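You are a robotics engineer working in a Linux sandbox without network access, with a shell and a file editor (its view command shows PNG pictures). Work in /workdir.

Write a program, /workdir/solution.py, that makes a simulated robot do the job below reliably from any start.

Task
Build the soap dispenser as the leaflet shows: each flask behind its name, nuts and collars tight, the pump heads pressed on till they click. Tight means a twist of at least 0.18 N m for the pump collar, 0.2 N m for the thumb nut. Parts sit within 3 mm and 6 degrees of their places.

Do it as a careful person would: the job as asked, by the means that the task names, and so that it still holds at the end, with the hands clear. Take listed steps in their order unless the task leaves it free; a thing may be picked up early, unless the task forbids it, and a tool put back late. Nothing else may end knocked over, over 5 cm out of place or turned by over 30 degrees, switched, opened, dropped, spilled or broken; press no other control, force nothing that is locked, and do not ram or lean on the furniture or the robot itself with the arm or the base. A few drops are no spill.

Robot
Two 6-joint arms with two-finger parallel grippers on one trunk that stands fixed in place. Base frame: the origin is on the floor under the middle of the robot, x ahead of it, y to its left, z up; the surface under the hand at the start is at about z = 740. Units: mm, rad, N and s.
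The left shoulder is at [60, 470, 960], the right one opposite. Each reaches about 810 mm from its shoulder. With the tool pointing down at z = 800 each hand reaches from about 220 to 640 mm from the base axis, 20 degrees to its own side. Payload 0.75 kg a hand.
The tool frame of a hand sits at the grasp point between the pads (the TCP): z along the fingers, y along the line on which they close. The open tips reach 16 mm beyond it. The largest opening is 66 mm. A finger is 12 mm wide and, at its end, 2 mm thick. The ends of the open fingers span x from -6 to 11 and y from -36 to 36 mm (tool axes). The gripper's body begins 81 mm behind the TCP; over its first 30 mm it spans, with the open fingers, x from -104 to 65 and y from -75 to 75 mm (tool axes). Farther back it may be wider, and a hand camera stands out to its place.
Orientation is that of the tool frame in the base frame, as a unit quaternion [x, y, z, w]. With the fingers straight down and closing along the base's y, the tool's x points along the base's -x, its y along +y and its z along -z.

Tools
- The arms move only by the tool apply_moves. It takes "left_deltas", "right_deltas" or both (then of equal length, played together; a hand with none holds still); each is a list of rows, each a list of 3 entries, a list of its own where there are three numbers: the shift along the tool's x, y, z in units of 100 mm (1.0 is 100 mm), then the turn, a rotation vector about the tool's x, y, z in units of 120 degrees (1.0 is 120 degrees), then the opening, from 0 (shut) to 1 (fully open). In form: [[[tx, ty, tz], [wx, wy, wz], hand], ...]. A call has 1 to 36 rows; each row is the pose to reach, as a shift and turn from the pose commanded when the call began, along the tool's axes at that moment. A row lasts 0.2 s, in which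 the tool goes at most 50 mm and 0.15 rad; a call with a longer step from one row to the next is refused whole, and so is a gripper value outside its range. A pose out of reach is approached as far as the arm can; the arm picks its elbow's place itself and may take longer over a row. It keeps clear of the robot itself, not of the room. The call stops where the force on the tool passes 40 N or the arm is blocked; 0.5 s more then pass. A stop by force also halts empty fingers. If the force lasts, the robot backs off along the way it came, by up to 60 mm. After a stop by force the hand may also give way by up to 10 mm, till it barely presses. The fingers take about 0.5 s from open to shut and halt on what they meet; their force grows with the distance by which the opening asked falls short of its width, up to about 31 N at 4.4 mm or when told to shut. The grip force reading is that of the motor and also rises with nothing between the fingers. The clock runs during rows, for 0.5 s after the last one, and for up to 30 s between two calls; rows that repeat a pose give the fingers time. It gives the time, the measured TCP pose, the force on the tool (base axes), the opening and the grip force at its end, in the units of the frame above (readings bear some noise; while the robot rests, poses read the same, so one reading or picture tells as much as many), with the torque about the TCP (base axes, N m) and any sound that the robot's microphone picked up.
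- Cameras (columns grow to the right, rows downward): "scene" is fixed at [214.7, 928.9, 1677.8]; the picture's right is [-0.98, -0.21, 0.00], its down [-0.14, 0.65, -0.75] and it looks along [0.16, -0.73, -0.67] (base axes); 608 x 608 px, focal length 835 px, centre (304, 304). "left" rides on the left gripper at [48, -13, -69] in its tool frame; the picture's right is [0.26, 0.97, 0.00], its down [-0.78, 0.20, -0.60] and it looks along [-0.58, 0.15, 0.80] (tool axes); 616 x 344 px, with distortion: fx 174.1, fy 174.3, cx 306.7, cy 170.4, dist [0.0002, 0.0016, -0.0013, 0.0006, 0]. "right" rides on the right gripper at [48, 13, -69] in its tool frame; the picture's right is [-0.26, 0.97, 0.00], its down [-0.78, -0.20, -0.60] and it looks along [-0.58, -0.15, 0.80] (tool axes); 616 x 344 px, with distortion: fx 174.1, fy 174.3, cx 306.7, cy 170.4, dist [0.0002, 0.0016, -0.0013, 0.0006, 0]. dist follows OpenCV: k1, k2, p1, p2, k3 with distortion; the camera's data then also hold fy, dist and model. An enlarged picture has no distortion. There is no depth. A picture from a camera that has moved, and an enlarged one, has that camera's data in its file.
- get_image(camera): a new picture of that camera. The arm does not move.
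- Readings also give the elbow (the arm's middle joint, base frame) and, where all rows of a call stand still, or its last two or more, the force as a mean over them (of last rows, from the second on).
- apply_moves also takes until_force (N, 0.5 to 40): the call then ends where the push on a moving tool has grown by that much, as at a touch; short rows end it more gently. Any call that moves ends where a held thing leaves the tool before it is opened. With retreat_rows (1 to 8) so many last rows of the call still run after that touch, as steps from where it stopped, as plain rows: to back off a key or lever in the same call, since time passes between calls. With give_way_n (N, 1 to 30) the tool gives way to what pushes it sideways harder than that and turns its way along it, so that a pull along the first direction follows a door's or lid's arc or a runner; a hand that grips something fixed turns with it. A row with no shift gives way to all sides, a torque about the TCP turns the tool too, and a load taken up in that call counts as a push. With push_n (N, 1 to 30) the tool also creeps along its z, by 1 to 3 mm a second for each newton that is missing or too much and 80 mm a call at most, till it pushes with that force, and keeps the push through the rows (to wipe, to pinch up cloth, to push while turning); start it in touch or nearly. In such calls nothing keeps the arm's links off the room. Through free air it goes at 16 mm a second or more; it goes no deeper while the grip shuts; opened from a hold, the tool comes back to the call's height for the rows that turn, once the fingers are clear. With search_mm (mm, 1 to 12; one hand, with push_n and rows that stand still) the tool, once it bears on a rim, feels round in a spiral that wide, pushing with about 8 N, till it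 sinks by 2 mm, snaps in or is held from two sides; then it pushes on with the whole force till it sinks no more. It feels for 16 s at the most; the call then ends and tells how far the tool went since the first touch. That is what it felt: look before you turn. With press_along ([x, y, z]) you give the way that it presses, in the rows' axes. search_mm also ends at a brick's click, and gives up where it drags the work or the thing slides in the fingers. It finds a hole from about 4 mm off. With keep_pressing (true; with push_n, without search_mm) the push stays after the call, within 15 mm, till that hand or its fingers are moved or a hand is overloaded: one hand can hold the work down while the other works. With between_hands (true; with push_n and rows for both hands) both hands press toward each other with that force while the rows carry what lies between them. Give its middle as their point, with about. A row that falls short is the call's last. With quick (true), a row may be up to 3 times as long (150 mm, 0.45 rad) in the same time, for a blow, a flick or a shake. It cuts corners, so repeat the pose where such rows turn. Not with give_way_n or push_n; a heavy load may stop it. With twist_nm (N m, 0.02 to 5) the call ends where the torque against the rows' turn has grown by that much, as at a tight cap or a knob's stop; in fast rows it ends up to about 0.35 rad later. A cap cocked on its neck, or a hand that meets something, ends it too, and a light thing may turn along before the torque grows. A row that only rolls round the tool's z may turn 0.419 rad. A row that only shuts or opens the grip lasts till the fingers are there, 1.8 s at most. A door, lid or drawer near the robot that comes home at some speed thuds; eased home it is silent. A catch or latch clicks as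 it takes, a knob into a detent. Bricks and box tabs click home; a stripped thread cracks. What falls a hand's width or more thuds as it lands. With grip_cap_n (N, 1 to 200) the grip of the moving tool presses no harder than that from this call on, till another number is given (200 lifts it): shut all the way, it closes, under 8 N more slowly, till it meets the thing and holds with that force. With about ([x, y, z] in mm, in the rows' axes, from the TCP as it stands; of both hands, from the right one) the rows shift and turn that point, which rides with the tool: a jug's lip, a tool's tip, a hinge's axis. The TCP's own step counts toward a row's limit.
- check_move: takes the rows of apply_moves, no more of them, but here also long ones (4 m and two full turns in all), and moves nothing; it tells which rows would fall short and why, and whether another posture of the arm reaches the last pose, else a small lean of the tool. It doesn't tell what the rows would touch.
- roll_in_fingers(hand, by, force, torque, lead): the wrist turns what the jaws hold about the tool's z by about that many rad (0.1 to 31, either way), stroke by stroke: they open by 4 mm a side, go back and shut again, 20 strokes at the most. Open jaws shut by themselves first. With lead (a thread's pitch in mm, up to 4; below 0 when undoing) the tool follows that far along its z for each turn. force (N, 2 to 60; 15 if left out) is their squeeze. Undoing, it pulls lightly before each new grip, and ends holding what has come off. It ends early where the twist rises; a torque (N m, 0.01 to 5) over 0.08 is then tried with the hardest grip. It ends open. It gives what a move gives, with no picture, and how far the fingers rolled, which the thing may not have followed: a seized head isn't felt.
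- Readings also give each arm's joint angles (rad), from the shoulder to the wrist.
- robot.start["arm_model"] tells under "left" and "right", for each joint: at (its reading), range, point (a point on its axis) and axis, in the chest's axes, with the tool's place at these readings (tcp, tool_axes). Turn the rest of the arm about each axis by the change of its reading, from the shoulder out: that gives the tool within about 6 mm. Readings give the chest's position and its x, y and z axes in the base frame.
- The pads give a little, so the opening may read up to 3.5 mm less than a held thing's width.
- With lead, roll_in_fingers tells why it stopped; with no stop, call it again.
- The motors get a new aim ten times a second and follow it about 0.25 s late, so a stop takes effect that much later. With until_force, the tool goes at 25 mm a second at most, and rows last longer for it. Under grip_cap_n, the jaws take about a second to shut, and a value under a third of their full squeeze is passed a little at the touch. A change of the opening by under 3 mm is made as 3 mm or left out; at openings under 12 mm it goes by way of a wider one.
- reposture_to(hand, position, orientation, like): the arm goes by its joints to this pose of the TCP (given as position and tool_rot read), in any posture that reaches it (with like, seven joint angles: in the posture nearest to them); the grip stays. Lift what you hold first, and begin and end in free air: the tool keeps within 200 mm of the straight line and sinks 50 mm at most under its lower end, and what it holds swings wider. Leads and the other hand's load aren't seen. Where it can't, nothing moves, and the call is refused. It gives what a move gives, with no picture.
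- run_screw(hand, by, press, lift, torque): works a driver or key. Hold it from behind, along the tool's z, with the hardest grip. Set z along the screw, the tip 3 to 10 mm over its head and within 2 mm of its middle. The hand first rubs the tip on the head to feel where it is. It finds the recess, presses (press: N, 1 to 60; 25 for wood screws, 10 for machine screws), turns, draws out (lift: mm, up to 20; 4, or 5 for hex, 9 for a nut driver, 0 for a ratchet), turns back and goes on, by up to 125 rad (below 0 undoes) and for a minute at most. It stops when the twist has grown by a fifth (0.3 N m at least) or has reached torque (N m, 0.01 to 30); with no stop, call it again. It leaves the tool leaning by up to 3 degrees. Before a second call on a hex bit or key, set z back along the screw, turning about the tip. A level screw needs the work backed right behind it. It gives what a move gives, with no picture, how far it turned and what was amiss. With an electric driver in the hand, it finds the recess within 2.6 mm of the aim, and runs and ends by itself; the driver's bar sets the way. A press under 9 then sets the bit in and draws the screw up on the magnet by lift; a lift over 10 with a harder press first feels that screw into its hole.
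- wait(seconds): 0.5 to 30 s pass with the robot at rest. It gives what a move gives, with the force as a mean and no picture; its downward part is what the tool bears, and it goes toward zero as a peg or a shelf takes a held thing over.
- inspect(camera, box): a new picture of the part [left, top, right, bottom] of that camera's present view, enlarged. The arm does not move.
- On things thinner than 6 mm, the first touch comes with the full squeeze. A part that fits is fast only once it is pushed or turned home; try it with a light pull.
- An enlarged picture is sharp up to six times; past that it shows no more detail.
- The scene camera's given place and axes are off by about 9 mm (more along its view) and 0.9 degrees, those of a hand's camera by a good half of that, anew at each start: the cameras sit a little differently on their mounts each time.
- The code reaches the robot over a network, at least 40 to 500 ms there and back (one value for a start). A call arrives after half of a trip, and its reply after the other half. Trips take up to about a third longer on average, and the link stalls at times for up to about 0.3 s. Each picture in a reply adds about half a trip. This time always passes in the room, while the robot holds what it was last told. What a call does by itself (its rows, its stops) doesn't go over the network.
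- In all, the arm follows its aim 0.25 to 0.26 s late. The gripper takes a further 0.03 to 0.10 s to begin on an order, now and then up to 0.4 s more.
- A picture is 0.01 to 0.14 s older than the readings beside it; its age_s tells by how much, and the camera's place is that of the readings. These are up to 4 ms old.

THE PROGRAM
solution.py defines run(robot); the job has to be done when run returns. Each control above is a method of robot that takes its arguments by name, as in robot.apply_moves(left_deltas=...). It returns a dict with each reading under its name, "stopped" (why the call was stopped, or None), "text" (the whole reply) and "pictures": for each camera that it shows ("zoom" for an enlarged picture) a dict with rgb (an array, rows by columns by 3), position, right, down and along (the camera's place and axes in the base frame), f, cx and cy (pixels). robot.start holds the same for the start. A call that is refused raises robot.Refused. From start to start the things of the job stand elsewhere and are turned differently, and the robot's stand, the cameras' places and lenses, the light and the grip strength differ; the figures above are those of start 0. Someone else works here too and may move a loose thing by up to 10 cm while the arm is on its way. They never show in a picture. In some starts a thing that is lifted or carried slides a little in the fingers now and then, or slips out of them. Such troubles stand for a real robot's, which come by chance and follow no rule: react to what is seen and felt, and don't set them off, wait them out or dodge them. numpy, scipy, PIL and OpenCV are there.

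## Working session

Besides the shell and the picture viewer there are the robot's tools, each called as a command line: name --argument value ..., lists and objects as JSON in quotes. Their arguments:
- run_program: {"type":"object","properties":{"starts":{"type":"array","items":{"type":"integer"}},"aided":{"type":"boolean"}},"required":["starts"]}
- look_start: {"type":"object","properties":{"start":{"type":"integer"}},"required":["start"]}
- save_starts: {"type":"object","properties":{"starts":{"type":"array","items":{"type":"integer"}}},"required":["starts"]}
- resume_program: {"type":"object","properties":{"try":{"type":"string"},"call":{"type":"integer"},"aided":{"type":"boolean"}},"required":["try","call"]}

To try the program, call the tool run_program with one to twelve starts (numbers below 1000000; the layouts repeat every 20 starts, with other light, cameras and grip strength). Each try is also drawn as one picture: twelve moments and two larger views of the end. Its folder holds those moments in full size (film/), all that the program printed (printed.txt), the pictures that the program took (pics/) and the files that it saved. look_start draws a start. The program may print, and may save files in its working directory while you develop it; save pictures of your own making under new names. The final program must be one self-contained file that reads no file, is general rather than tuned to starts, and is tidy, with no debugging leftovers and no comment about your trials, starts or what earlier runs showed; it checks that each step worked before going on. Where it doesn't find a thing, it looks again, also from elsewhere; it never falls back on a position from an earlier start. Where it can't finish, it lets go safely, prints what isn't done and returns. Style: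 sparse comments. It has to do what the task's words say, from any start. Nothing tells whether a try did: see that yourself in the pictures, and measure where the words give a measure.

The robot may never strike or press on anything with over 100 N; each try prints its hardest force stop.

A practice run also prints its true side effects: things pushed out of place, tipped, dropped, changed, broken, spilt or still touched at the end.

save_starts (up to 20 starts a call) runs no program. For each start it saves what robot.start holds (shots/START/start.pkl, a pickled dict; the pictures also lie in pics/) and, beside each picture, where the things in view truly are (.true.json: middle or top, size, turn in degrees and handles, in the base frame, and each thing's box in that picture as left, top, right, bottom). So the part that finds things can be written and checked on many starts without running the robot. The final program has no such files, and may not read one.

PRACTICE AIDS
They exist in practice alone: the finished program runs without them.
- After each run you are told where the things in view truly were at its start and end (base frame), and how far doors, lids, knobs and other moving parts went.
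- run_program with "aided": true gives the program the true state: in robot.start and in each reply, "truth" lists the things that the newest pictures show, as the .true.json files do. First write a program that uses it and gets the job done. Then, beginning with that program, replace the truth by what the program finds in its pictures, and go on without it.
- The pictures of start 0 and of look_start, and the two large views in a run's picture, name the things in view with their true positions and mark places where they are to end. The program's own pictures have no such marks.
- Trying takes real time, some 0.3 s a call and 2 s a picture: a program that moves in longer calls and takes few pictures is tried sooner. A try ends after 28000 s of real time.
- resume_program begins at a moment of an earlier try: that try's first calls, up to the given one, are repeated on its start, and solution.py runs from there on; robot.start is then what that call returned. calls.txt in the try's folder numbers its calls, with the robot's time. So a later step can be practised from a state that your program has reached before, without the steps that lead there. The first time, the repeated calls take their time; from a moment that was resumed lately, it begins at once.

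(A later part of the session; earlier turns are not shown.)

run_program --starts '[56,67,68,76,77,78,79,80,81,82,83,84]'

```text
start 56: the program ran to its end; ended at 1669 s after 1243 calls; force stops 0; side effects: none; picture: runs/024_start56/film.png
truly, at the start (base frame, mm): shampoo flask middle [444.0, 199.0, 809.0], turned 55.0 degrees; pump insert middle [528.0, -177.0, 821.0], turned -89.0 degrees; body wash flask middle [514.0, 263.0, 809.0], turned -88.0 degrees; pump insert middle [529.0, -232.0, 821.0], turned -89.0 degrees; lotion flask middle [423.0, 301.0, 809.0], turned -82.0 degrees; pump insert middle [530.0, -287.0, 821.0], turned -89.0 degrees; locking yoke middle [284.0, 8.0, 766.0], turned -89.0 degrees; drip tray middle [319.0, 249.0, 761.0], turned -89.0 degrees; pump collar middle [442.0, -169.0, 760.0], turned -89.0 degrees; pump head middle [362.0, -170.0, 763.0], turned -89.0 degrees; pump collar middle [441.0, -248.0, 760.0], turned -177.0 degrees; pump head middle [363.0, -233.0, 763.0], turned -89.0 degrees; pump collar middle [445.0, -295.0, 760.0], turned -89.0 degrees; pump head middle [364.0, -296.0, 763.0], turned -89.0 degrees; thumb nut middle [288.0, -192.0, 758.0], turned -89.0 degrees; thumb nut middle [289.0, -262.0, 758.0], turned -89.0 degrees
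truly, at the end (base frame, mm): shampoo flask middle [490.0, 72.0, 821.0], turned -89.0 degrees; pump insert middle [491.0, 14.0, 843.0], turned 0.0 degrees; body wash flask middle [491.0, 13.0, 821.0], turned -90.0 degrees; pump insert middle [493.0, -47.0, 843.0], turned -59.0 degrees; lotion flask middle [493.0, -47.0, 821.0], turned 90.0 degrees; pump insert middle [491.0, 72.0, 843.0], turned -143.0 degrees; locking yoke middle [491.0, 12.0, 857.0], turned -88.0 degrees; drip tray middle [432.0, 12.0, 773.0], turned 92.0 degrees; pump collar middle [490.0, 72.0, 875.0], turned -49.0 degrees; pump head middle [480.0, 13.0, 909.0], turned -89.0 degrees; pump collar middle [491.0, 13.0, 875.0], turned -88.0 degrees; pump head middle [480.0, 72.0, 909.0], turned -90.0 degrees; pump collar middle [493.0, -47.0, 875.0], turned -11.0 degrees; pump head middle [482.0, -48.0, 909.0], turned -88.0 degrees; thumb nut middle [489.0, 123.0, 866.0], turned -115.0 degrees; thumb nut middle [493.0, -97.0, 866.0], turned 99.0 degrees

start 67: the program ran to its end; ended at 2118 s after 1584 calls; force stops 0; side effects: none; picture: runs/024_start67/film.png
truly, at the start (base frame, mm): shampoo flask middle [484.0, 226.0, 809.0], turned 19.0 degrees; pump insert middle [607.0, -146.0, 821.0], turned -88.0 degrees; body wash flask middle [591.0, 294.0, 809.0], turned -87.0 degrees; pump insert middle [609.0, -201.0, 821.0], turned -88.0 degrees; lotion flask middle [500.0, 331.0, 809.0], turned -81.0 degrees; pump insert middle [610.0, -256.0, 821.0], turned -88.0 degrees; locking yoke middle [362.0, 38.0, 766.0], turned -88.0 degrees; drip tray middle [340.0, 270.0, 761.0], turned -112.0 degrees; pump collar middle [522.0, -138.0, 760.0], turned -88.0 degrees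; pump head middle [427.0, -144.0, 763.0], turned -161.0 degrees; pump collar middle [524.0, -201.0, 760.0], turned -88.0 degrees; pump head middle [443.0, -203.0, 763.0], turned -88.0 degrees; pump collar middle [512.0, -273.0, 760.0], turned 142.0 degrees; pump head middle [445.0, -266.0, 763.0], turned -88.0 degrees; thumb nut middle [353.0, -172.0, 758.0], turned -81.0 degrees; thumb nut middle [370.0, -232.0, 758.0], turned -88.0 degrees
truly, at the end (base frame, mm): shampoo flask middle [569.0, 102.0, 821.0], turned -89.0 degrees; pump insert middle [569.0, 103.0, 843.0], turned -22.0 degrees; body wash flask middle [570.0, 43.0, 821.0], turned -179.0 degrees; pump insert middle [570.0, 42.0, 843.0], turned -23.0 degrees; lotion flask middle [571.0, -17.0, 821.0], turned -179.0 degrees; pump insert middle [571.0, -17.0, 843.0], turned -11.0 degrees; locking yoke middle [570.0, 42.0, 857.0], turned -89.0 degrees; drip tray middle [510.0, 42.0, 773.0], turned 92.0 degrees; pump collar middle [569.0, 102.0, 875.0], turned -122.0 degrees; pump head middle [559.0, 42.0, 909.0], turned -89.0 degrees; pump collar middle [570.0, 43.0, 875.0], turned -95.0 degrees; pump head middle [561.0, -18.0, 909.0], turned -86.0 degrees; pump collar middle [571.0, -17.0, 875.0], turned 81.0 degrees; pump head middle [558.0, 103.0, 909.0], turned -89.0 degrees; thumb nut middle [567.0, 153.0, 866.0], turned -36.0 degrees; thumb nut middle [572.0, -67.0, 866.0], turned 59.0 degrees

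start 68: the program ran to its end; ended at 133 s after 118 calls; force stops 0; side effects: none; picture: runs/024_start68/film.png
truly, at the start (base frame, mm): shampoo flask middle [469.0, 301.0, 809.0], turned -95.0 degrees; pump insert middle [564.0, -89.0, 821.0], turned -90.0 degrees; body wash flask middle [559.0, 351.0, 809.0], turned -89.0 degrees; pump insert middle [564.0, -144.0, 821.0], turned -90.0 degrees; lotion flask middle [469.0, 391.0, 809.0], turned -83.0 degrees; pump insert middle [564.0, -199.0, 821.0], turned -90.0 degrees; locking yoke middle [324.0, 101.0, 766.0], turned -90.0 degrees; drip tray middle [315.0, 334.0, 761.0], turned 71.0 degrees; pump collar middle [482.0, -92.0, 760.0], turned -104.0 degrees; pump head middle [398.0, -79.0, 763.0], turned -90.0 degrees; pump collar middle [494.0, -154.0, 760.0], turned 158.0 degrees; pump head middle [388.0, -151.0, 763.0], turned 156.0 degrees; pump collar middle [479.0, -205.0, 760.0], turned -90.0 degrees; pump head middle [398.0, -205.0, 763.0], turned -90.0 degrees; thumb nut middle [324.0, -99.0, 758.0], turned -90.0 degrees; thumb nut middle [324.0, -169.0, 758.0], turned -90.0 degrees
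truly, at the end (base frame, mm): shampoo flask middle [469.0, 301.0, 809.0], turned -95.0 degrees; pump insert middle [564.0, -89.0, 821.0], turned -90.0 degrees; body wash flask middle [559.0, 351.0, 809.0], turned -89.0 degrees; pump insert middle [564.0, -144.0, 821.0], turned -90.0 degrees; lotion flask middle [469.0, 391.0, 809.0], turned -83.0 degrees; pump insert middle [564.0, -199.0, 821.0], turned -90.0 degrees; locking yoke middle [324.0, 101.0, 766.0], turned -90.0 degrees; drip tray middle [470.0, 102.0, 773.0], turned -90.0 degrees; pump collar middle [482.0, -92.0, 760.0], turned -104.0 degrees; pump head middle [398.0, -79.0, 763.0], turned -90.0 degrees; pump collar middle [494.0, -154.0, 760.0], turned 158.0 degrees; pump head middle [388.0, -151.0, 763.0], turned 156.0 degrees; pump collar middle [479.0, -205.0, 760.0], turned -90.0 degrees; pump head middle [398.0, -205.0, 763.0], turned -90.0 degrees; thumb nut middle [324.0, -99.0, 758.0], turned -90.0 degrees; thumb nut middle [324.0, -169.0, 758.0], turned -90.0 degrees

start 76: the program ran to its end; ended at 1632 s after 1236 calls; force stops 0; side effects: none; picture: runs/024_start76/film.png
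truly, at the start (base frame, mm): shampoo flask middle [444.0, 199.0, 809.0], turned 55.0 degrees; pump insert middle [528.0, -177.0, 821.0], turned -89.0 degrees; body wash flask middle [514.0, 263.0, 809.0], turned -88.0 degrees; pump insert middle [529.0, -232.0, 821.0], turned -89.0 degrees; lotion flask middle [423.0, 301.0, 809.0], turned -82.0 degrees; pump insert middle [530.0, -287.0, 821.0], turned -89.0 degrees; locking yoke middle [284.0, 8.0, 766.0], turned -89.0 degrees; drip tray middle [319.0, 249.0, 761.0], turned -89.0 degrees; pump collar middle [442.0, -169.0, 760.0], turned -89.0 degrees; pump head middle [362.0, -170.0, 763.0], turned -89.0 degrees; pump collar middle [441.0, -248.0, 760.0], turned -177.0 degrees; pump head middle [363.0, -233.0, 763.0], turned -89.0 degrees; pump collar middle [445.0, -295.0, 760.0], turned -89.0 degrees; pump head middle [364.0, -296.0, 763.0], turned -89.0 degrees; thumb nut middle [288.0, -192.0, 758.0], turned -89.0 degrees; thumb nut middle [289.0, -262.0, 758.0], turned -89.0 degrees
truly, at the end (base frame, mm): shampoo flask middle [490.0, 72.0, 821.0], turned -89.0 degrees; body wash flask middle [491.0, 12.0, 821.0], turned -90.0 degrees; pump insert middle [493.0, -47.0, 843.0], turned -53.0 degrees; lotion flask middle [492.0, -47.0, 821.0], turned 91.0 degrees; locking yoke middle [491.0, 11.0, 857.0], turned -89.0 degrees; drip tray middle [433.0, 10.0, 773.0], turned 91.0 degrees; pump collar middle [492.0, -47.0, 875.0], turned -38.0 degrees; pump head middle [481.0, 12.0, 909.0], turned -87.0 degrees; pump collar middle [491.0, 12.0, 875.0], turned -89.0 degrees; pump head middle [479.0, 72.0, 909.0], turned -89.0 degrees; pump collar middle [490.0, 72.0, 875.0], turned 32.0 degrees; pump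 head middle [482.0, -48.0, 909.0], turned -88.0 degrees; thumb nut middle [493.0, -98.0, 866.0], turned 107.0 degrees

start 77: the program ran to its end; ended at 702 s after 685 calls; force stops 0; side effects: none; picture: runs/024_start77/film.png
truly, at the start (base frame, mm): shampoo flask middle [491.0, 218.0, 809.0], turned -93.0 degrees; pump insert middle [598.0, -169.0, 821.0], turned -88.0 degrees; body wash flask middle [580.0, 271.0, 809.0], turned -87.0 degrees; pump insert middle [600.0, -224.0, 821.0], turned -88.0 degrees; lotion flask middle [489.0, 308.0, 809.0], turned -81.0 degrees; pump insert middle [602.0, -279.0, 821.0], turned -88.0 degrees; locking yoke middle [353.0, 14.0, 766.0], turned -88.0 degrees; drip tray middle [414.0, 195.0, 761.0], turned 89.0 degrees; pump collar middle [513.0, -161.0, 760.0], turned -88.0 degrees; pump head middle [446.0, -161.0, 763.0], turned -34.0 degrees; pump collar middle [515.0, -224.0, 760.0], turned -88.0 degrees; pump head middle [434.0, -227.0, 763.0], turned -88.0 degrees; pump collar middle [517.0, -287.0, 760.0], turned -88.0 degrees; pump head middle [436.0, -290.0, 763.0], turned -88.0 degrees; thumb nut middle [359.0, -186.0, 758.0], turned -88.0 degrees; thumb nut middle [370.0, -275.0, 758.0], turned 167.0 degrees
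truly, at the end (base frame, mm): shampoo flask middle [510.0, 294.0, 774.0], turned 8.0 degrees; pump insert middle [598.0, -169.0, 821.0], turned -88.0 degrees; body wash flask middle [580.0, 271.0, 809.0], turned -87.0 degrees; pump insert middle [600.0, -224.0, 821.0], turned -88.0 degrees; lotion flask middle [430.0, 419.0, 762.0], turned -164.0 degrees; pump insert middle [602.0, -279.0, 821.0], turned -88.0 degrees; locking yoke middle [353.0, 14.0, 766.0], turned -88.0 degrees; drip tray middle [498.0, 19.0, 773.0], turned -88.0 degrees; pump collar middle [513.0, -161.0, 760.0], turned -88.0 degrees; pump head middle [446.0, -161.0, 763.0], turned -34.0 degrees; pump collar middle [515.0, -224.0, 760.0], turned -88.0 degrees; pump head middle [434.0, -227.0, 763.0], turned -88.0 degrees; pump collar middle [517.0, -287.0, 760.0], turned -88.0 degrees; pump head middle [436.0, -290.0, 763.0], turned -88.0 degrees; thumb nut middle [359.0, -186.0, 758.0], turned -88.0 degrees; thumb nut middle [370.0, -275.0, 758.0], turned 167.0 degrees

start 78: the program ran to its end; ended at 2221 s after 1315 calls; force stops 0; side effects: none; picture: runs/024_start78/film.png
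truly, at the start (base frame, mm): shampoo flask middle [484.0, 257.0, 809.0], turned -100.0 degrees; pump insert middle [545.0, -139.0, 821.0], turned -95.0 degrees; body wash flask middle [588.0, 289.0, 809.0], turned 172.0 degrees; pump insert middle [540.0, -194.0, 821.0], turned -95.0 degrees; lotion flask middle [507.0, 331.0, 809.0], turned 13.0 degrees; pump insert middle [536.0, -249.0, 821.0], turned -95.0 degrees; locking yoke middle [322.0, 70.0, 766.0], turned -95.0 degrees; drip tray middle [413.0, 240.0, 761.0], turned -93.0 degrees; pump collar middle [461.0, -122.0, 760.0], turned -95.0 degrees; pump head middle [381.0, -115.0, 763.0], turned -95.0 degrees; pump collar middle [456.0, -185.0, 760.0], turned -95.0 degrees; pump head middle [375.0, -178.0, 763.0], turned -95.0 degrees; pump collar middle [450.0, -248.0, 760.0], turned -95.0 degrees; pump head middle [397.0, -242.0, 763.0], turned 7.0 degrees; thumb nut middle [305.0, -129.0, 758.0], turned -95.0 degrees; thumb nut middle [305.0, -210.0, 758.0], turned 101.0 degrees
truly, at the end (base frame, mm): shampoo flask middle [534.0, 112.0, 821.0], turned -6.0 degrees; pump insert middle [535.0, 112.0, 843.0], turned -31.0 degrees; body wash flask middle [529.0, 52.0, 821.0], turned 175.0 degrees; pump insert middle [529.0, 53.0, 843.0], turned -19.0 degrees; lotion flask middle [524.0, -7.0, 821.0], turned 84.0 degrees; pump insert middle [523.0, -7.0, 843.0], turned -2.0 degrees; locking yoke middle [528.0, 52.0, 857.0], turned 85.0 degrees; drip tray middle [470.0, 57.0, 773.0], turned 85.0 degrees; pump collar middle [534.0, 112.0, 875.0], turned 163.0 degrees; pump head middle [519.0, 54.0, 909.0], turned -95.0 degrees; pump collar middle [529.0, 52.0, 875.0], turned 16.0 degrees; pump head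 middle [524.0, 113.0, 909.0], turned -94.0 degrees; pump collar middle [524.0, -7.0, 875.0], turned -32.0 degrees; pump head middle [513.0, -6.0, 909.0], turned -94.0 degrees; thumb nut middle [538.0, 162.0, 866.0], turned -85.0 degrees; thumb nut middle [519.0, -57.0, 866.0], turned -122.0 degrees

start 79: the program ran to its end; ended at 2329 s after 1648 calls; force stops 0; side effects: none; picture: runs/024_start79/film.png
truly, at the start (base frame, mm): shampoo flask middle [501.0, 321.0, 809.0], turned -92.0 degrees; pump insert middle [614.0, -64.0, 821.0], turned -87.0 degrees; body wash flask middle [588.0, 375.0, 809.0], turned -86.0 degrees; pump insert middle [617.0, -119.0, 821.0], turned -87.0 degrees; lotion flask middle [496.0, 411.0, 809.0], turned -80.0 degrees; pump insert middle [620.0, -174.0, 821.0], turned -87.0 degrees; locking yoke middle [365.0, 114.0, 766.0], turned -87.0 degrees; drip tray middle [358.0, 356.0, 761.0], turned 77.0 degrees; pump collar middle [529.0, -58.0, 760.0], turned -87.0 degrees; pump head middle [448.0, -62.0, 763.0], turned -87.0 degrees; pump collar middle [532.0, -121.0, 760.0], turned -87.0 degrees; pump head middle [451.0, -125.0, 763.0], turned -87.0 degrees; pump collar middle [535.0, -184.0, 760.0], turned -87.0 degrees; pump head middle [449.0, -187.0, 763.0], turned 70.0 degrees; thumb nut middle [375.0, -86.0, 758.0], turned -87.0 degrees; thumb nut middle [378.0, -156.0, 758.0], turned -87.0 degrees
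truly, at the end (base frame, mm): shampoo flask middle [570.0, 184.0, 821.0], turned 2.0 degrees; pump insert middle [575.0, 64.0, 843.0], turned -41.0 degrees; body wash flask middle [573.0, 123.0, 821.0], turned -88.0 degrees; pump insert middle [573.0, 123.0, 843.0], turned 14.0 degrees; lotion flask middle [575.0, 63.0, 821.0], turned 92.0 degrees; pump insert middle [570.0, 184.0, 843.0], turned -110.0 degrees; locking yoke middle [572.0, 124.0, 857.0], turned 93.0 degrees; drip tray middle [513.0, 122.0, 773.0], turned -88.0 degrees; pump collar middle [573.0, 123.0, 875.0], turned -140.0 degrees; pump head middle [563.0, 123.0, 909.0], turned -87.0 degrees; pump collar middle [575.0, 63.0, 875.0], turned -101.0 degrees; pump head middle [564.0, 63.0, 909.0], turned -87.0 degrees; pump collar middle [570.0, 184.0, 875.0], turned 148.0 degrees; pump head middle [559.0, 183.0, 909.0], turned -88.0 degrees; thumb nut middle [568.0, 233.0, 866.0], turned -67.0 degrees; thumb nut middle [577.0, 14.0, 866.0], turned 113.0 degrees

start 80: the program ran to its end; ended at 1944 s after 1271 calls; force stops 0; side effects: none; picture: runs/024_start80/film.png
truly, at the start (base frame, mm): shampoo flask middle [415.0, 245.0, 809.0], turned -93.0 degrees; pump insert middle [525.0, -141.0, 821.0], turned -88.0 degrees; body wash flask middle [503.0, 299.0, 809.0], turned -87.0 degrees; pump insert middle [527.0, -196.0, 821.0], turned -88.0 degrees; lotion flask middle [400.0, 317.0, 809.0], turned -16.0 degrees; pump insert middle [529.0, -251.0, 821.0], turned -88.0 degrees; locking yoke middle [278.0, 40.0, 766.0], turned -88.0 degrees; drip tray middle [309.0, 281.0, 761.0], turned -88.0 degrees; pump collar middle [440.0, -134.0, 760.0], turned -88.0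 degrees; pump head middle [359.0, -137.0, 763.0], turned -88.0 degrees; pump collar middle [442.0, -197.0, 760.0], turned -88.0 degrees; pump head middle [361.0, -200.0, 763.0], turned -88.0 degrees; pump collar middle [444.0, -260.0, 760.0], turned -88.0 degrees; pump head middle [364.0, -263.0, 763.0], turned -88.0 degrees; thumb nut middle [286.0, -160.0, 758.0], turned -88.0 degrees; thumb nut middle [288.0, -230.0, 758.0], turned -88.0 degrees
truly, at the end (base frame, mm): shampoo flask middle [482.0, 107.0, 821.0], turned 93.0 degrees; body wash flask middle [484.0, 48.0, 821.0], turned -89.0 degrees; pump insert middle [485.0, 49.0, 843.0], turned -8.0 degrees; lotion flask middle [486.0, -12.0, 821.0], turned 93.0 degrees; pump insert middle [486.0, -12.0, 843.0], turned -47.0 degrees; locking yoke middle [484.0, 47.0, 857.0], turned 92.0 degrees; drip tray middle [425.0, 46.0, 773.0], turned -87.0 degrees; pump collar middle [482.0, 107.0, 875.0], turned 113.0 degrees; pump head middle [474.0, 48.0, 909.0], turned -88.0 degrees; pump collar middle [484.0, 48.0, 875.0], turned 19.0 degrees; pump head middle [472.0, 106.0, 909.0], turned -87.0 degrees; pump collar middle [486.0, -12.0, 875.0], turned -83.0 degrees; pump head middle [475.0, -13.0, 909.0], turned -87.0 degrees; thumb nut middle [488.0, -62.0, 866.0], turned 37.0 degrees

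start 81: the program ran to its end; ended at 1859 s after 1457 calls; force stops 0; side effects: none; picture: runs/024_start81/film.png
truly, at the start (base frame, mm): shampoo flask middle [497.0, 306.0, 809.0], turned -96.0 degrees; pump insert middle [584.0, -85.0, 821.0], turned -91.0 degrees; body wash flask middle [588.0, 355.0, 809.0], turned -90.0 degrees; pump insert middle [583.0, -140.0, 821.0], turned -91.0 degrees; lotion flask middle [499.0, 396.0, 809.0], turned -84.0 degrees; pump insert middle [582.0, -195.0, 821.0], turned -91.0 degrees; locking yoke middle [348.0, 109.0, 766.0], turned -91.0 degrees; drip tray middle [365.0, 331.0, 761.0], turned 44.0 degrees; pump collar middle [499.0, -74.0, 760.0], turned -91.0 degrees; pump head middle [419.0, -72.0, 763.0], turned -91.0 degrees; pump collar middle [498.0, -137.0, 760.0], turned -91.0 degrees; pump head middle [417.0, -135.0, 763.0], turned -91.0 degrees; pump collar middle [497.0, -200.0, 760.0], turned -91.0 degrees; pump head middle [416.0, -198.0, 763.0], turned -91.0 degrees; thumb nut middle [324.0, -86.0, 758.0], turned -178.0 degrees; thumb nut middle [342.0, -160.0, 758.0], turned -91.0 degrees
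truly, at the end (base frame, mm): shampoo flask middle [556.0, 165.0, 821.0], turned -4.0 degrees; pump insert middle [552.0, 44.0, 843.0], turned -102.0 degrees; body wash flask middle [555.0, 105.0, 821.0], turned -93.0 degrees; pump insert middle [555.0, 104.0, 843.0], turned -14.0 degrees; lotion flask middle [553.0, 44.0, 821.0], turned -3.0 degrees; pump insert middle [556.0, 165.0, 843.0], turned -136.0 degrees; locking yoke middle [555.0, 104.0, 857.0], turned 88.0 degrees; drip tray middle [495.0, 106.0, 773.0], turned 88.0 degrees; pump collar middle [555.0, 105.0, 875.0], turned -156.0 degrees; pump head middle [544.0, 104.0, 909.0], turned -92.0 degrees; pump collar middle [556.0, 165.0, 875.0], turned 68.0 degrees; pump head middle [542.0, 44.0, 909.0], turned -92.0 degrees; pump collar middle [553.0, 44.0, 875.0], turned -22.0 degrees; pump head middle [545.0, 165.0, 909.0], turned -92.0 degrees; thumb nut middle [557.0, 215.0, 866.0], turned -180.0 degrees; thumb nut middle [551.0, -5.0, 866.0], turned 113.0 degrees

start 82: the program ran to its end; ended at 316 s after 282 calls; force stops 0; side effects: none; picture: runs/024_start82/film.png
truly, at the start (base frame, mm): shampoo flask middle [496.0, 226.0, 809.0], turned -97.0 degrees; pump insert middle [574.0, -168.0, 821.0], turned -92.0 degrees; body wash flask middle [588.0, 272.0, 809.0], turned -91.0 degrees; pump insert middle [572.0, -223.0, 821.0], turned -92.0 degrees; lotion flask middle [500.0, 316.0, 809.0], turned -85.0 degrees; pump insert middle [569.0, -278.0, 821.0], turned -92.0 degrees; locking yoke middle [342.0, 32.0, 766.0], turned -92.0 degrees; drip tray middle [393.0, 270.0, 761.0], turned -92.0 degrees; pump collar middle [489.0, -154.0, 760.0], turned -92.0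 degrees; pump head middle [409.0, -151.0, 763.0], turned -92.0 degrees; pump collar middle [487.0, -217.0, 760.0], turned -92.0 degrees; pump head middle [406.0, -214.0, 763.0], turned -92.0 degrees; pump collar middle [472.0, -277.0, 760.0], turned -13.0 degrees; pump head middle [403.0, -277.0, 763.0], turned -92.0 degrees; thumb nut middle [334.0, -167.0, 758.0], turned -92.0 degrees; thumb nut middle [333.0, -256.0, 758.0], turned 45.0 degrees
truly, at the end (base frame, mm): shampoo flask middle [496.0, 226.0, 809.0], turned -97.0 degrees; pump insert middle [574.0, -168.0, 821.0], turned -92.0 degrees; body wash flask middle [588.0, 272.0, 809.0], turned -91.0 degrees; pump insert middle [572.0, -223.0, 821.0], turned -92.0 degrees; lotion flask middle [500.0, 316.0, 809.0], turned -85.0 degrees; pump insert middle [569.0, -278.0, 821.0], turned -92.0 degrees; locking yoke middle [342.0, 32.0, 766.0], turned -92.0 degrees; drip tray middle [451.0, 53.0, 772.0], turned -94.0 degrees; pump collar middle [489.0, -154.0, 760.0], turned -92.0 degrees; pump head middle [409.0, -151.0, 763.0], turned -92.0 degrees; pump collar middle [487.0, -217.0, 760.0], turned -92.0 degrees; pump head middle [406.0, -214.0, 763.0], turned -92.0 degrees; pump collar middle [472.0, -277.0, 760.0], turned -13.0 degrees; pump head middle [403.0, -277.0, 763.0], turned -92.0 degrees; thumb nut middle [334.0, -167.0, 758.0], turned -92.0 degrees; thumb nut middle [333.0, -256.0, 758.0], turned 45.0 degrees

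start 83: the program ran to its end; ended at 2137 s after 1382 calls; force stops 0; side effects: none; picture: runs/024_start83/film.png
truly, at the start (base frame, mm): shampoo flask middle [493.0, 290.0, 809.0], turned -54.0 degrees; pump insert middle [571.0, -89.0, 821.0], turned -89.0 degrees; body wash flask middle [562.0, 350.0, 809.0], turned -88.0 degrees; pump insert middle [571.0, -144.0, 821.0], turned -89.0 degrees; lotion flask middle [465.0, 371.0, 809.0], turned 136.0 degrees; pump insert middle [572.0, -199.0, 821.0], turned -89.0 degrees; locking yoke middle [329.0, 98.0, 766.0], turned -89.0 degrees; drip tray middle [328.0, 323.0, 761.0], turned -53.0 degrees; pump collar middle [490.0, -68.0, 760.0], turned 23.0 degrees; pump head middle [419.0, -80.0, 763.0], turned -62.0 degrees; pump collar middle [486.0, -143.0, 760.0], turned -89.0 degrees; pump head middle [429.0, -142.0, 763.0], turned -157.0 degrees; pump collar middle [487.0, -206.0, 760.0], turned -89.0 degrees; pump head middle [427.0, -218.0, 763.0], turned -26.0 degrees; thumb nut middle [339.0, -93.0, 758.0], turned 34.0 degrees; thumb nut middle [351.0, -168.0, 758.0], turned -175.0 degrees
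truly, at the end (base frame, mm): shampoo flask middle [536.0, 160.0, 821.0], turned -180.0 degrees; pump insert middle [537.0, 160.0, 843.0], turned -57.0 degrees; body wash flask middle [536.0, 100.0, 821.0], turned -91.0 degrees; pump insert middle [536.0, 101.0, 843.0], turned -31.0 degrees; lotion flask middle [537.0, 40.0, 821.0], turned 1.0 degrees; pump insert middle [537.0, 40.0, 843.0], turned -1.0 degrees; locking yoke middle [536.0, 99.0, 857.0], turned 91.0 degrees; drip tray middle [477.0, 101.0, 773.0], turned 90.0 degrees; pump collar middle [536.0, 100.0, 875.0], turned -26.0 degrees; pump head middle [526.0, 40.0, 909.0], turned -89.0 degrees; pump collar middle [536.0, 160.0, 875.0], turned -137.0 degrees; pump head middle [526.0, 101.0, 909.0], turned -90.0 degrees; pump collar middle [537.0, 40.0, 875.0], turned -30.0 degrees; pump head middle [526.0, 160.0, 909.0], turned -90.0 degrees; thumb nut middle [535.0, 210.0, 866.0], turned 74.0 degrees; thumb nut middle [537.0, -10.0, 866.0], turned -69.0 degrees

start 84: the program ran to its end; ended at 366 s after 324 calls; force stops 0; side effects: none; picture: runs/024_start84/film.png
truly, at the start (base frame, mm): shampoo flask middle [457.0, 222.0, 809.0], turned -92.0 degrees; pump insert middle [571.0, -163.0, 821.0], turned -87.0 degrees; body wash flask middle [544.0, 276.0, 809.0], turned -86.0 degrees; pump insert middle [574.0, -218.0, 821.0], turned -87.0 degrees; lotion flask middle [465.0, 301.0, 809.0], turned 12.0 degrees; pump insert middle [577.0, -273.0, 821.0], turned -87.0 degrees; locking yoke middle [322.0, 15.0, 766.0], turned -87.0 degrees; drip tray middle [374.0, 204.0, 761.0], turned 92.0 degrees; pump collar middle [486.0, -157.0, 760.0], turned -87.0 degrees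; pump head middle [405.0, -161.0, 763.0], turned -87.0 degrees; pump collar middle [471.0, -217.0, 760.0], turned -26.0 degrees; pump head middle [408.0, -224.0, 763.0], turned -87.0 degrees; pump collar middle [492.0, -283.0, 760.0], turned -87.0 degrees; pump head middle [411.0, -287.0, 763.0], turned -87.0 degrees; thumb nut middle [332.0, -185.0, 758.0], turned -87.0 degrees; thumb nut middle [335.0, -255.0, 758.0], turned -87.0 degrees
truly, at the end (base frame, mm): shampoo flask middle [457.0, 222.0, 809.0], turned -92.0 degrees; body wash flask middle [544.0, 276.0, 809.0], turned -86.0 degrees; lotion flask middle [465.0, 301.0, 809.0], turned 12.0 degrees; pump insert middle [577.0, -273.0, 821.0], turned -87.0 degrees; locking yoke middle [322.0, 15.0, 766.0], turned -87.0 degrees; drip tray middle [467.0, 23.0, 773.0], turned -87.0 degrees; pump collar middle [486.0, -157.0, 760.0], turned -87.0 degrees; pump head middle [405.0, -161.0, 763.0], turned -87.0 degrees; pump collar middle [471.0, -217.0, 760.0], turned -26.0 degrees; pump head middle [408.0, -224.0, 763.0], turned -87.0 degrees; pump collar middle [492.0, -283.0, 760.0], turned -87.0 degrees; pump head middle [411.0, -287.0, 763.0], turned -87.0 degrees; thumb nut middle [332.0, -185.0, 758.0], turned -87.0 degrees; thumb nut middle [335.0, -255.0, 758.0], turned -87.0 degrees
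```

```bash
cd /workdir; cp -r src src_024; wc -l src/*; cat w/ev.sh
```

```text
  220 src/10_geom.py
  183 src/20_parts.py
  149 src/30_vision.py
  288 src/40_arm.py
  263 src/50_scene.py
  139 src/60_plan.py
  359 src/70_work.py
  149 src/80_job.py
   14 src/90_run.py
 1764 total
#!/bin/bash
# events of a run
for d in runs/$1_start*; do echo "== $d"; grep -E "Trying again|STEP FAILED|Traceback|END|TEXT|sits -> False|feel [a-z]* False" $d/out.txt | grep -vE "heard: snap|torque grew|stops so far" | cut -c1-${2:-110} | head -${3:-30}; done
```

```bash
cd /workdir; for s in 68 84 82; do echo == $s; cut -c1-220 runs/024_start$s/out.txt | tail -n 40; done
```

```text
== 68
[80 90s]   sight right True SL 0.84/395 -0.2 -0.0 0.0 | 0.0 0.0 0.0 | slid -0.1 -0.2 -0.0
[81 90s]   match nut 0.94/183 -0.3 0.2 -0.4 -0.0 -0.0 -0.0 @ -205.3 -201.0 752.0
[82 90s]   match nut 0.90/182 -0.5 -0.8 0.2 -0.0 -0.0 -0.0 @ -205.3 -270.0 752.0
[83 90s]   match head 0.87/216 -0.6 -0.2 0.5 0.0 0.0 1.4 @ -120.2 -180.1 752.0
[84 90s]   match head 0.89/245 -1.5 1.5 0.3 0.0 0.0 -4.7 @ -144.3 -264.1 752.0
[85 90s]   match head 0.94/255 -0.5 1.5 0.4 -0.0 -0.0 0.8 @ -120.3 -308.1 752.0
[86 90s]   match collar 0.93/173 2.6 -1.8 -0.3 0.0 -0.0 -0.0 @ -49.3 -192.1 752.0
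[87 90s]   match collar 0.95/187 2.2 -0.9 0.1 0.0 0.0 0.0 @ -37.3 -255.1 752.0
[88 90s]   match collar 0.89/189 2.1 -1.0 0.3 0.0 0.0 0.0 @ -52.3 -306.1 752.0
[88 90s] Trying again: no hand can take the tray
[88 90s] back_off 
[90 101s] survey right (-150, -30, 760)
[93 102s]   sight right True B 0.81/666 -0.1 -0.2 -0.4 | -0.1 0.1 -0.0 
[93 102s]   sight right True S 0.80/381 -0.1 0.0 -0.0 | -0.0 0.0 -0.0 | slid -0.2 -0.2 -0.0
[94 102s]   match collar 0.92/181 0.4 -0.2 0.2 -0.0 0.0 0.0 @ -35.2 -256.0 752.0
[94 102s] Trying again: no hand can take the tray
[94 102s] back_off 
[96 106s] survey right (-150, -30, 760)
[99 108s]   sight right True B 0.81/672 -0.2 -0.5 -0.0 | -0.1 0.1 0.1 
[99 108s]   sight right True S 0.82/392 -0.0 -0.2 0.0 | -0.0 -0.0 0.0 | slid -0.2 -0.2 0.0
[99 108s] Trying again: no hand can take the tray
[99 108s] back_off 
[101 112s] survey right (-150, -30, 760)
[104 113s]   sight right True B 0.81/667 0.3 0.6 0.2 | 0.2 -0.1 0.0 
[104 113s]   sight right True S 0.80/379 0.0 0.2 -0.0 | 0.0 0.0 -0.0 | slid -0.2 -0.1 -0.0
[105 113s]   match collar 0.92/182 0.2 -0.4 0.3 -0.0 0.0 0.0 @ -35.0 -256.0 752.0
[105 113s] Trying again: no hand can take the tray
[105 113s] back_off 
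[107 117s] survey right (-150, -30, 760)
[110 118s]   sight right True B 0.81/668 0.2 -0.2 0.1 | -0.0 -0.0 -0.1 
[110 118s]   sight right True S 0.82/401 0.0 0.0 -0.0 | -0.0 0.0 -0.0 | slid -0.1 -0.2 -0.0
[110 118s] Trying again: no hand can take the tray
[110 118s] back_off 
[112 123s] survey right (-150, -30, 760)
[115 124s]   sight right True B 0.80/651 -0.2 0.3 0.1 | 0.1 0.0 0.1 
[115 124s]   sight right True S 0.80/375 -0.0 0.1 -0.0 | -0.0 0.0 0.0 | slid -0.1 -0.2 -0.0
[115 124s] Trying again: no hand can take the tray
[115 124s] STEP FAILED set_tray the tray did not go into its place
[115 124s] back_off 
[118 133s] END real 186 moves 100 pics 42
== 84
[246 280s]   sight left True S 0.84/549 -0.2 0.4 -0.3 | 0.1 0.1 -0.1 | slid 0.4 0.3 -0.1
[246 280s]   match tray 0.71/211 0.7 -3.9 -1.5 0.2 0.1 0.1 @ -61.5 7.0 766.7
[250 284s] reach_for -> None 0.6 1.3 -0.2
[252 287s] take -> None width 1.8
[255 289s]   sight left True B 0.91/259 0.8 -1.1 1.0 | -0.3 -0.2 0.1 
[255 289s]   sight left True S 0.95/551 0.2 -0.1 -0.2 | 0.0 0.0 0.0 | slid 0.6 0.3 -0.0
[255 289s]   match tray 0.80/166 -0.7 0.2 4.7 -0.0 -0.6 -0.1 @ -54.2 -0.9 801.7
[258 292s]   sight left True B 0.91/247 0.1 -0.2 0.4 | -0.0 -0.1 -0.0 
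[258 292s]   sight left True S 0.90/529 0.0 0.2 0.0 | 0.1 -0.0 -0.0 | slid 0.6 0.4 -0.0
[258 292s]   match tray 0.86/183 -0.0 0.1 0.3 -0.0 -0.0 -0.1 @ -56.1 -0.1 786.6
[259 294s]   pose err -3.1 0.0 20.8 0.7 0.4 0.1 az -90
[274 307s]   feel tray True |2.4 -1.1 14.5 f2|0.8 -1.5 10.2 f2|0.5 -1.4 7.2 f1|0.9 -1.7 6.0 f2|0.8 -1.7 4.1 f2|0.4 -1.2 0.7 f2|0.8 -1.6 -1.3 f3|1.0 -1.5 -2.6 f3|1.2 -1.4 -2.9 f5|1.3 -1.4 -2.9 f7|1.3 -1.4 -3.0 f9|1.1 -1.5
[280 314s]   sight left False B 0.65/51 0.0 0.0 0.0 | 0.0 -0.0 0.0 
[280 314s]   sight left True SL 0.76/641 -2.3 0.2 0.1 | 0.0 0.3 0.4 | slid -0.3 0.8 0.2
[280 314s]   match tray 0.88/387 3.5 -4.0 2.4 -0.3 -0.0 0.6 @ -59.0 0.0 764.0
[280 314s] sits -> False tray 3.5 -4.0 2.4 -0.3 -0.0 0.6
[280 314s] reach_for tray left cost 0.2 direct True tilt 10 az -89 at -62.6 4.0 766.4
[283 320s]   sight left True B 0.92/313 1.7 0.5 -1.2 | 0.1 -0.3 -0.0 
[283 320s]   sight left True S 0.94/766 1.1 0.1 -0.4 | -0.0 0.1 -0.3 | slid 0.5 0.6 -0.0
[283 320s]   match tray 0.84/297 1.5 -1.0 -0.6 0.1 0.1 -0.6 @ -62.6 4.0 766.4
[286 323s]   sight left True B 0.91/272 -0.0 -0.3 0.8 | -0.1 -0.0 0.0 
[286 323s]   sight left True S 0.88/588 -0.1 0.1 0.1 | 0.1 -0.0 -0.0 | slid 0.4 0.4 -0.1
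[286 323s]   match tray 0.77/238 0.1 0.1 -0.7 0.2 0.1 -0.0 @ -61.1 3.0 765.8
[290 328s] reach_for -> None -0.2 0.0 0.4
[292 330s] take -> None width 1.8
[295 332s]   sight left True B 0.92/260 0.1 -0.2 0.1 | -0.1 -0.1 -0.0 
[295 332s]   sight left True S 0.89/571 0.1 -0.1 -0.3 | -0.0 0.0 0.0 | slid 0.6 0.4 -0.1
[295 332s]   match tray 0.79/165 -1.4 0.2 4.4 -0.0 -0.6 -0.1 @ -58.1 -1.4 801.4
[298 335s]   sight left True B 0.92/250 -0.2 0.6 -0.5 | 0.2 0.0 -0.1 
[298 335s]   sight left True S 0.86/552 -0.1 0.4 -0.3 | 0.1 0.1 -0.1 | slid 0.7 0.5 -0.1
[298 335s]   match tray 0.88/189 -0.1 0.2 0.3 -0.1 -0.0 -0.1 @ -58.0 -1.4 786.3
[298 335s]   pose err -1.4 1.5 22.1 0.7 0.4 0.2 az -90
[315 351s]   feel tray True |1.7 -1.4 14.9 f2|1.7 -1.1 10.4 f2|1.4 -0.7 7.2 f3|2.1 -1.1 5.4 f4|2.2 -1.4 3.8 f2|1.7 -0.9 1.9 f2|1.8 -0.6 0.5 f4|1.9 -0.7 0.0 f6|2.1 -0.7 -0.4 f8|2.5 -0.7 -1.2 f10|2.5 -0.6 -2.0 f10|2.5 -0.5
[321 359s]   sight left False B 0.65/49 0.0 0.0 0.0 | -0.0 -0.0 0.0 
[321 359s]   sight left True SL 0.75/628 -1.9 -0.3 1.6 | -0.1 0.2 0.6 | slid -0.1 1.0 0.2
[321 359s]   match tray 0.90/394 2.7 -4.0 1.8 0.5 -1.1 0.4 @ -59.0 0.0 764.0
[321 359s] sits -> False tray 2.7 -4.0 1.8 0.5 -1.1 0.4
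[321 359s] STEP FAILED set_tray the tray did not go into its place
[321 359s] back_off 
[324 366s] END real 672 moves 542 pics 70
== 82
[233 251s]   match tray 0.94/413 -2.2 4.2 1.2 -0.9 0.7 -0.3 @ -59.0 0.0 764.0
[233 251s] sits -> False tray -2.2 4.2 1.2 -0.9 0.7 -0.3
[233 251s] reach_for tray left cost 0.2 direct True tilt 10 az -90 at -61.3 4.2 765.2
[236 256s]   sight left True B 0.97/310 1.4 -0.3 -0.7 | -0.1 -0.4 -0.1 
[236 256s]   sight left True S 0.94/736 0.6 -0.1 -0.2 | -0.0 0.0 -0.2 | slid 0.7 0.0 -0.0
[236 256s]   match tray 0.91/263 1.8 -3.7 -3.5 -0.0 0.1 -0.1 @ -61.3 4.2 765.2
[239 259s]   sight left True B 0.97/256 0.1 -0.1 0.5 | -0.0 -0.0 0.1 
[239 259s]   sight left True S 0.89/620 0.1 0.2 -0.1 | 0.0 0.0 -0.1 | slid 0.7 0.1 -0.2
[239 259s]   match tray 0.71/186 -1.9 5.9 0.1 0.0 -0.0 -0.5 @ -59.4 0.4 761.7
[243 264s] reach_for -> None -2.3 -0.1 0.3
[245 266s] take -> None width 1.9
[246 268s]    TEXT stopped in row 6 (left hand): the held thing left the tool; the commanded pose is now the measured one
[246 268s] Trying again: the left arm was stopped: stopped in row 6 (left hand): the held thing left the tool; the commanded pose is now the measured one
[246 268s] back_off 
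[249 271s] survey left (-130, 240, 760)
[252 274s]   sight left True B 0.96/455 -1.4 0.5 -1.4 | -0.0 0.4 0.1 
[252 274s]   sight left False S 0.61/199 0.0 0.0 0.0 | 0.0 -0.0 -0.0 | slid 0.7 -0.0 -0.2
[253 274s]   match tray 0.71/273 -0.0 11.8 2.1 -0.0 -0.3 2.9 @ -99.2 24.2 752.0
[253 274s] reach_for tray left cost 0.6 direct True tilt 10 az -91 at -99.3 36.1 752.0
[256 282s]   sight left True B 0.97/316 1.6 -0.6 0.3 | -0.1 -0.4 -0.1 
[256 282s]   sight left True S 0.79/645 0.3 0.1 -0.2 | -0.0 0.0 -0.1 | slid 0.9 -0.0 -0.3
[256 282s]   match tray 0.73/211 -3.1 -6.9 -0.3 0.0 0.1 -0.2 @ -98.9 36.3 752.0
[259 285s]   sight left True B 0.97/229 0.2 -0.0 0.3 | -0.0 -0.0 0.0 
[259 285s]   sight left True S 0.79/503 -0.1 0.3 -0.3 | -0.0 0.0 -0.0 | slid 0.9 0.1 -0.3
[259 285s]   match tray 0.67/191 6.5 -0.1 2.7 0.0 0.0 0.2 @ -102.0 29.6 751.7
[263 290s] reach_for -> None -1.2 0.1 0.3
[265 293s] Trying again: the fingers missed the tray
[265 293s] back_off 
[267 296s] reach_for tray left cost 0.6 direct True tilt 10 az -92 at -95.5 29.5 754.4
[270 298s]   sight left True B 0.95/272 -0.3 0.2 0.1 | 0.1 -0.0 -0.1 
[270 298s]   sight left True S 0.79/670 -0.2 -0.1 -0.1 | 0.0 0.0 0.1 | slid 0.9 0.2 -0.2
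[270 298s]   match tray 0.67/241 -1.0 -0.5 3.8 0.1 0.1 -0.3 @ -95.6 29.5 754.4
[273 301s]   sight left True B 0.98/239 0.3 -0.2 0.4 | -0.1 -0.1 0.0 
[273 301s]   sight left True S 0.82/532 -0.0 0.0 -0.2 | -0.0 0.0 -0.0 | slid 0.9 0.2 -0.3
[273 301s]   match tray 0.70/212 2.9 2.5 -4.1 -0.1 0.2 -0.2 @ -96.5 29.0 758.2
[277 306s] reach_for -> None -1.4 1.1 0.6
[279 309s] Trying again: the fingers missed the tray
[279 309s] STEP FAILED set_tray the tray did not go into its place
[279 309s] back_off 
[282 316s] END real 556 moves 435 pics 66
```

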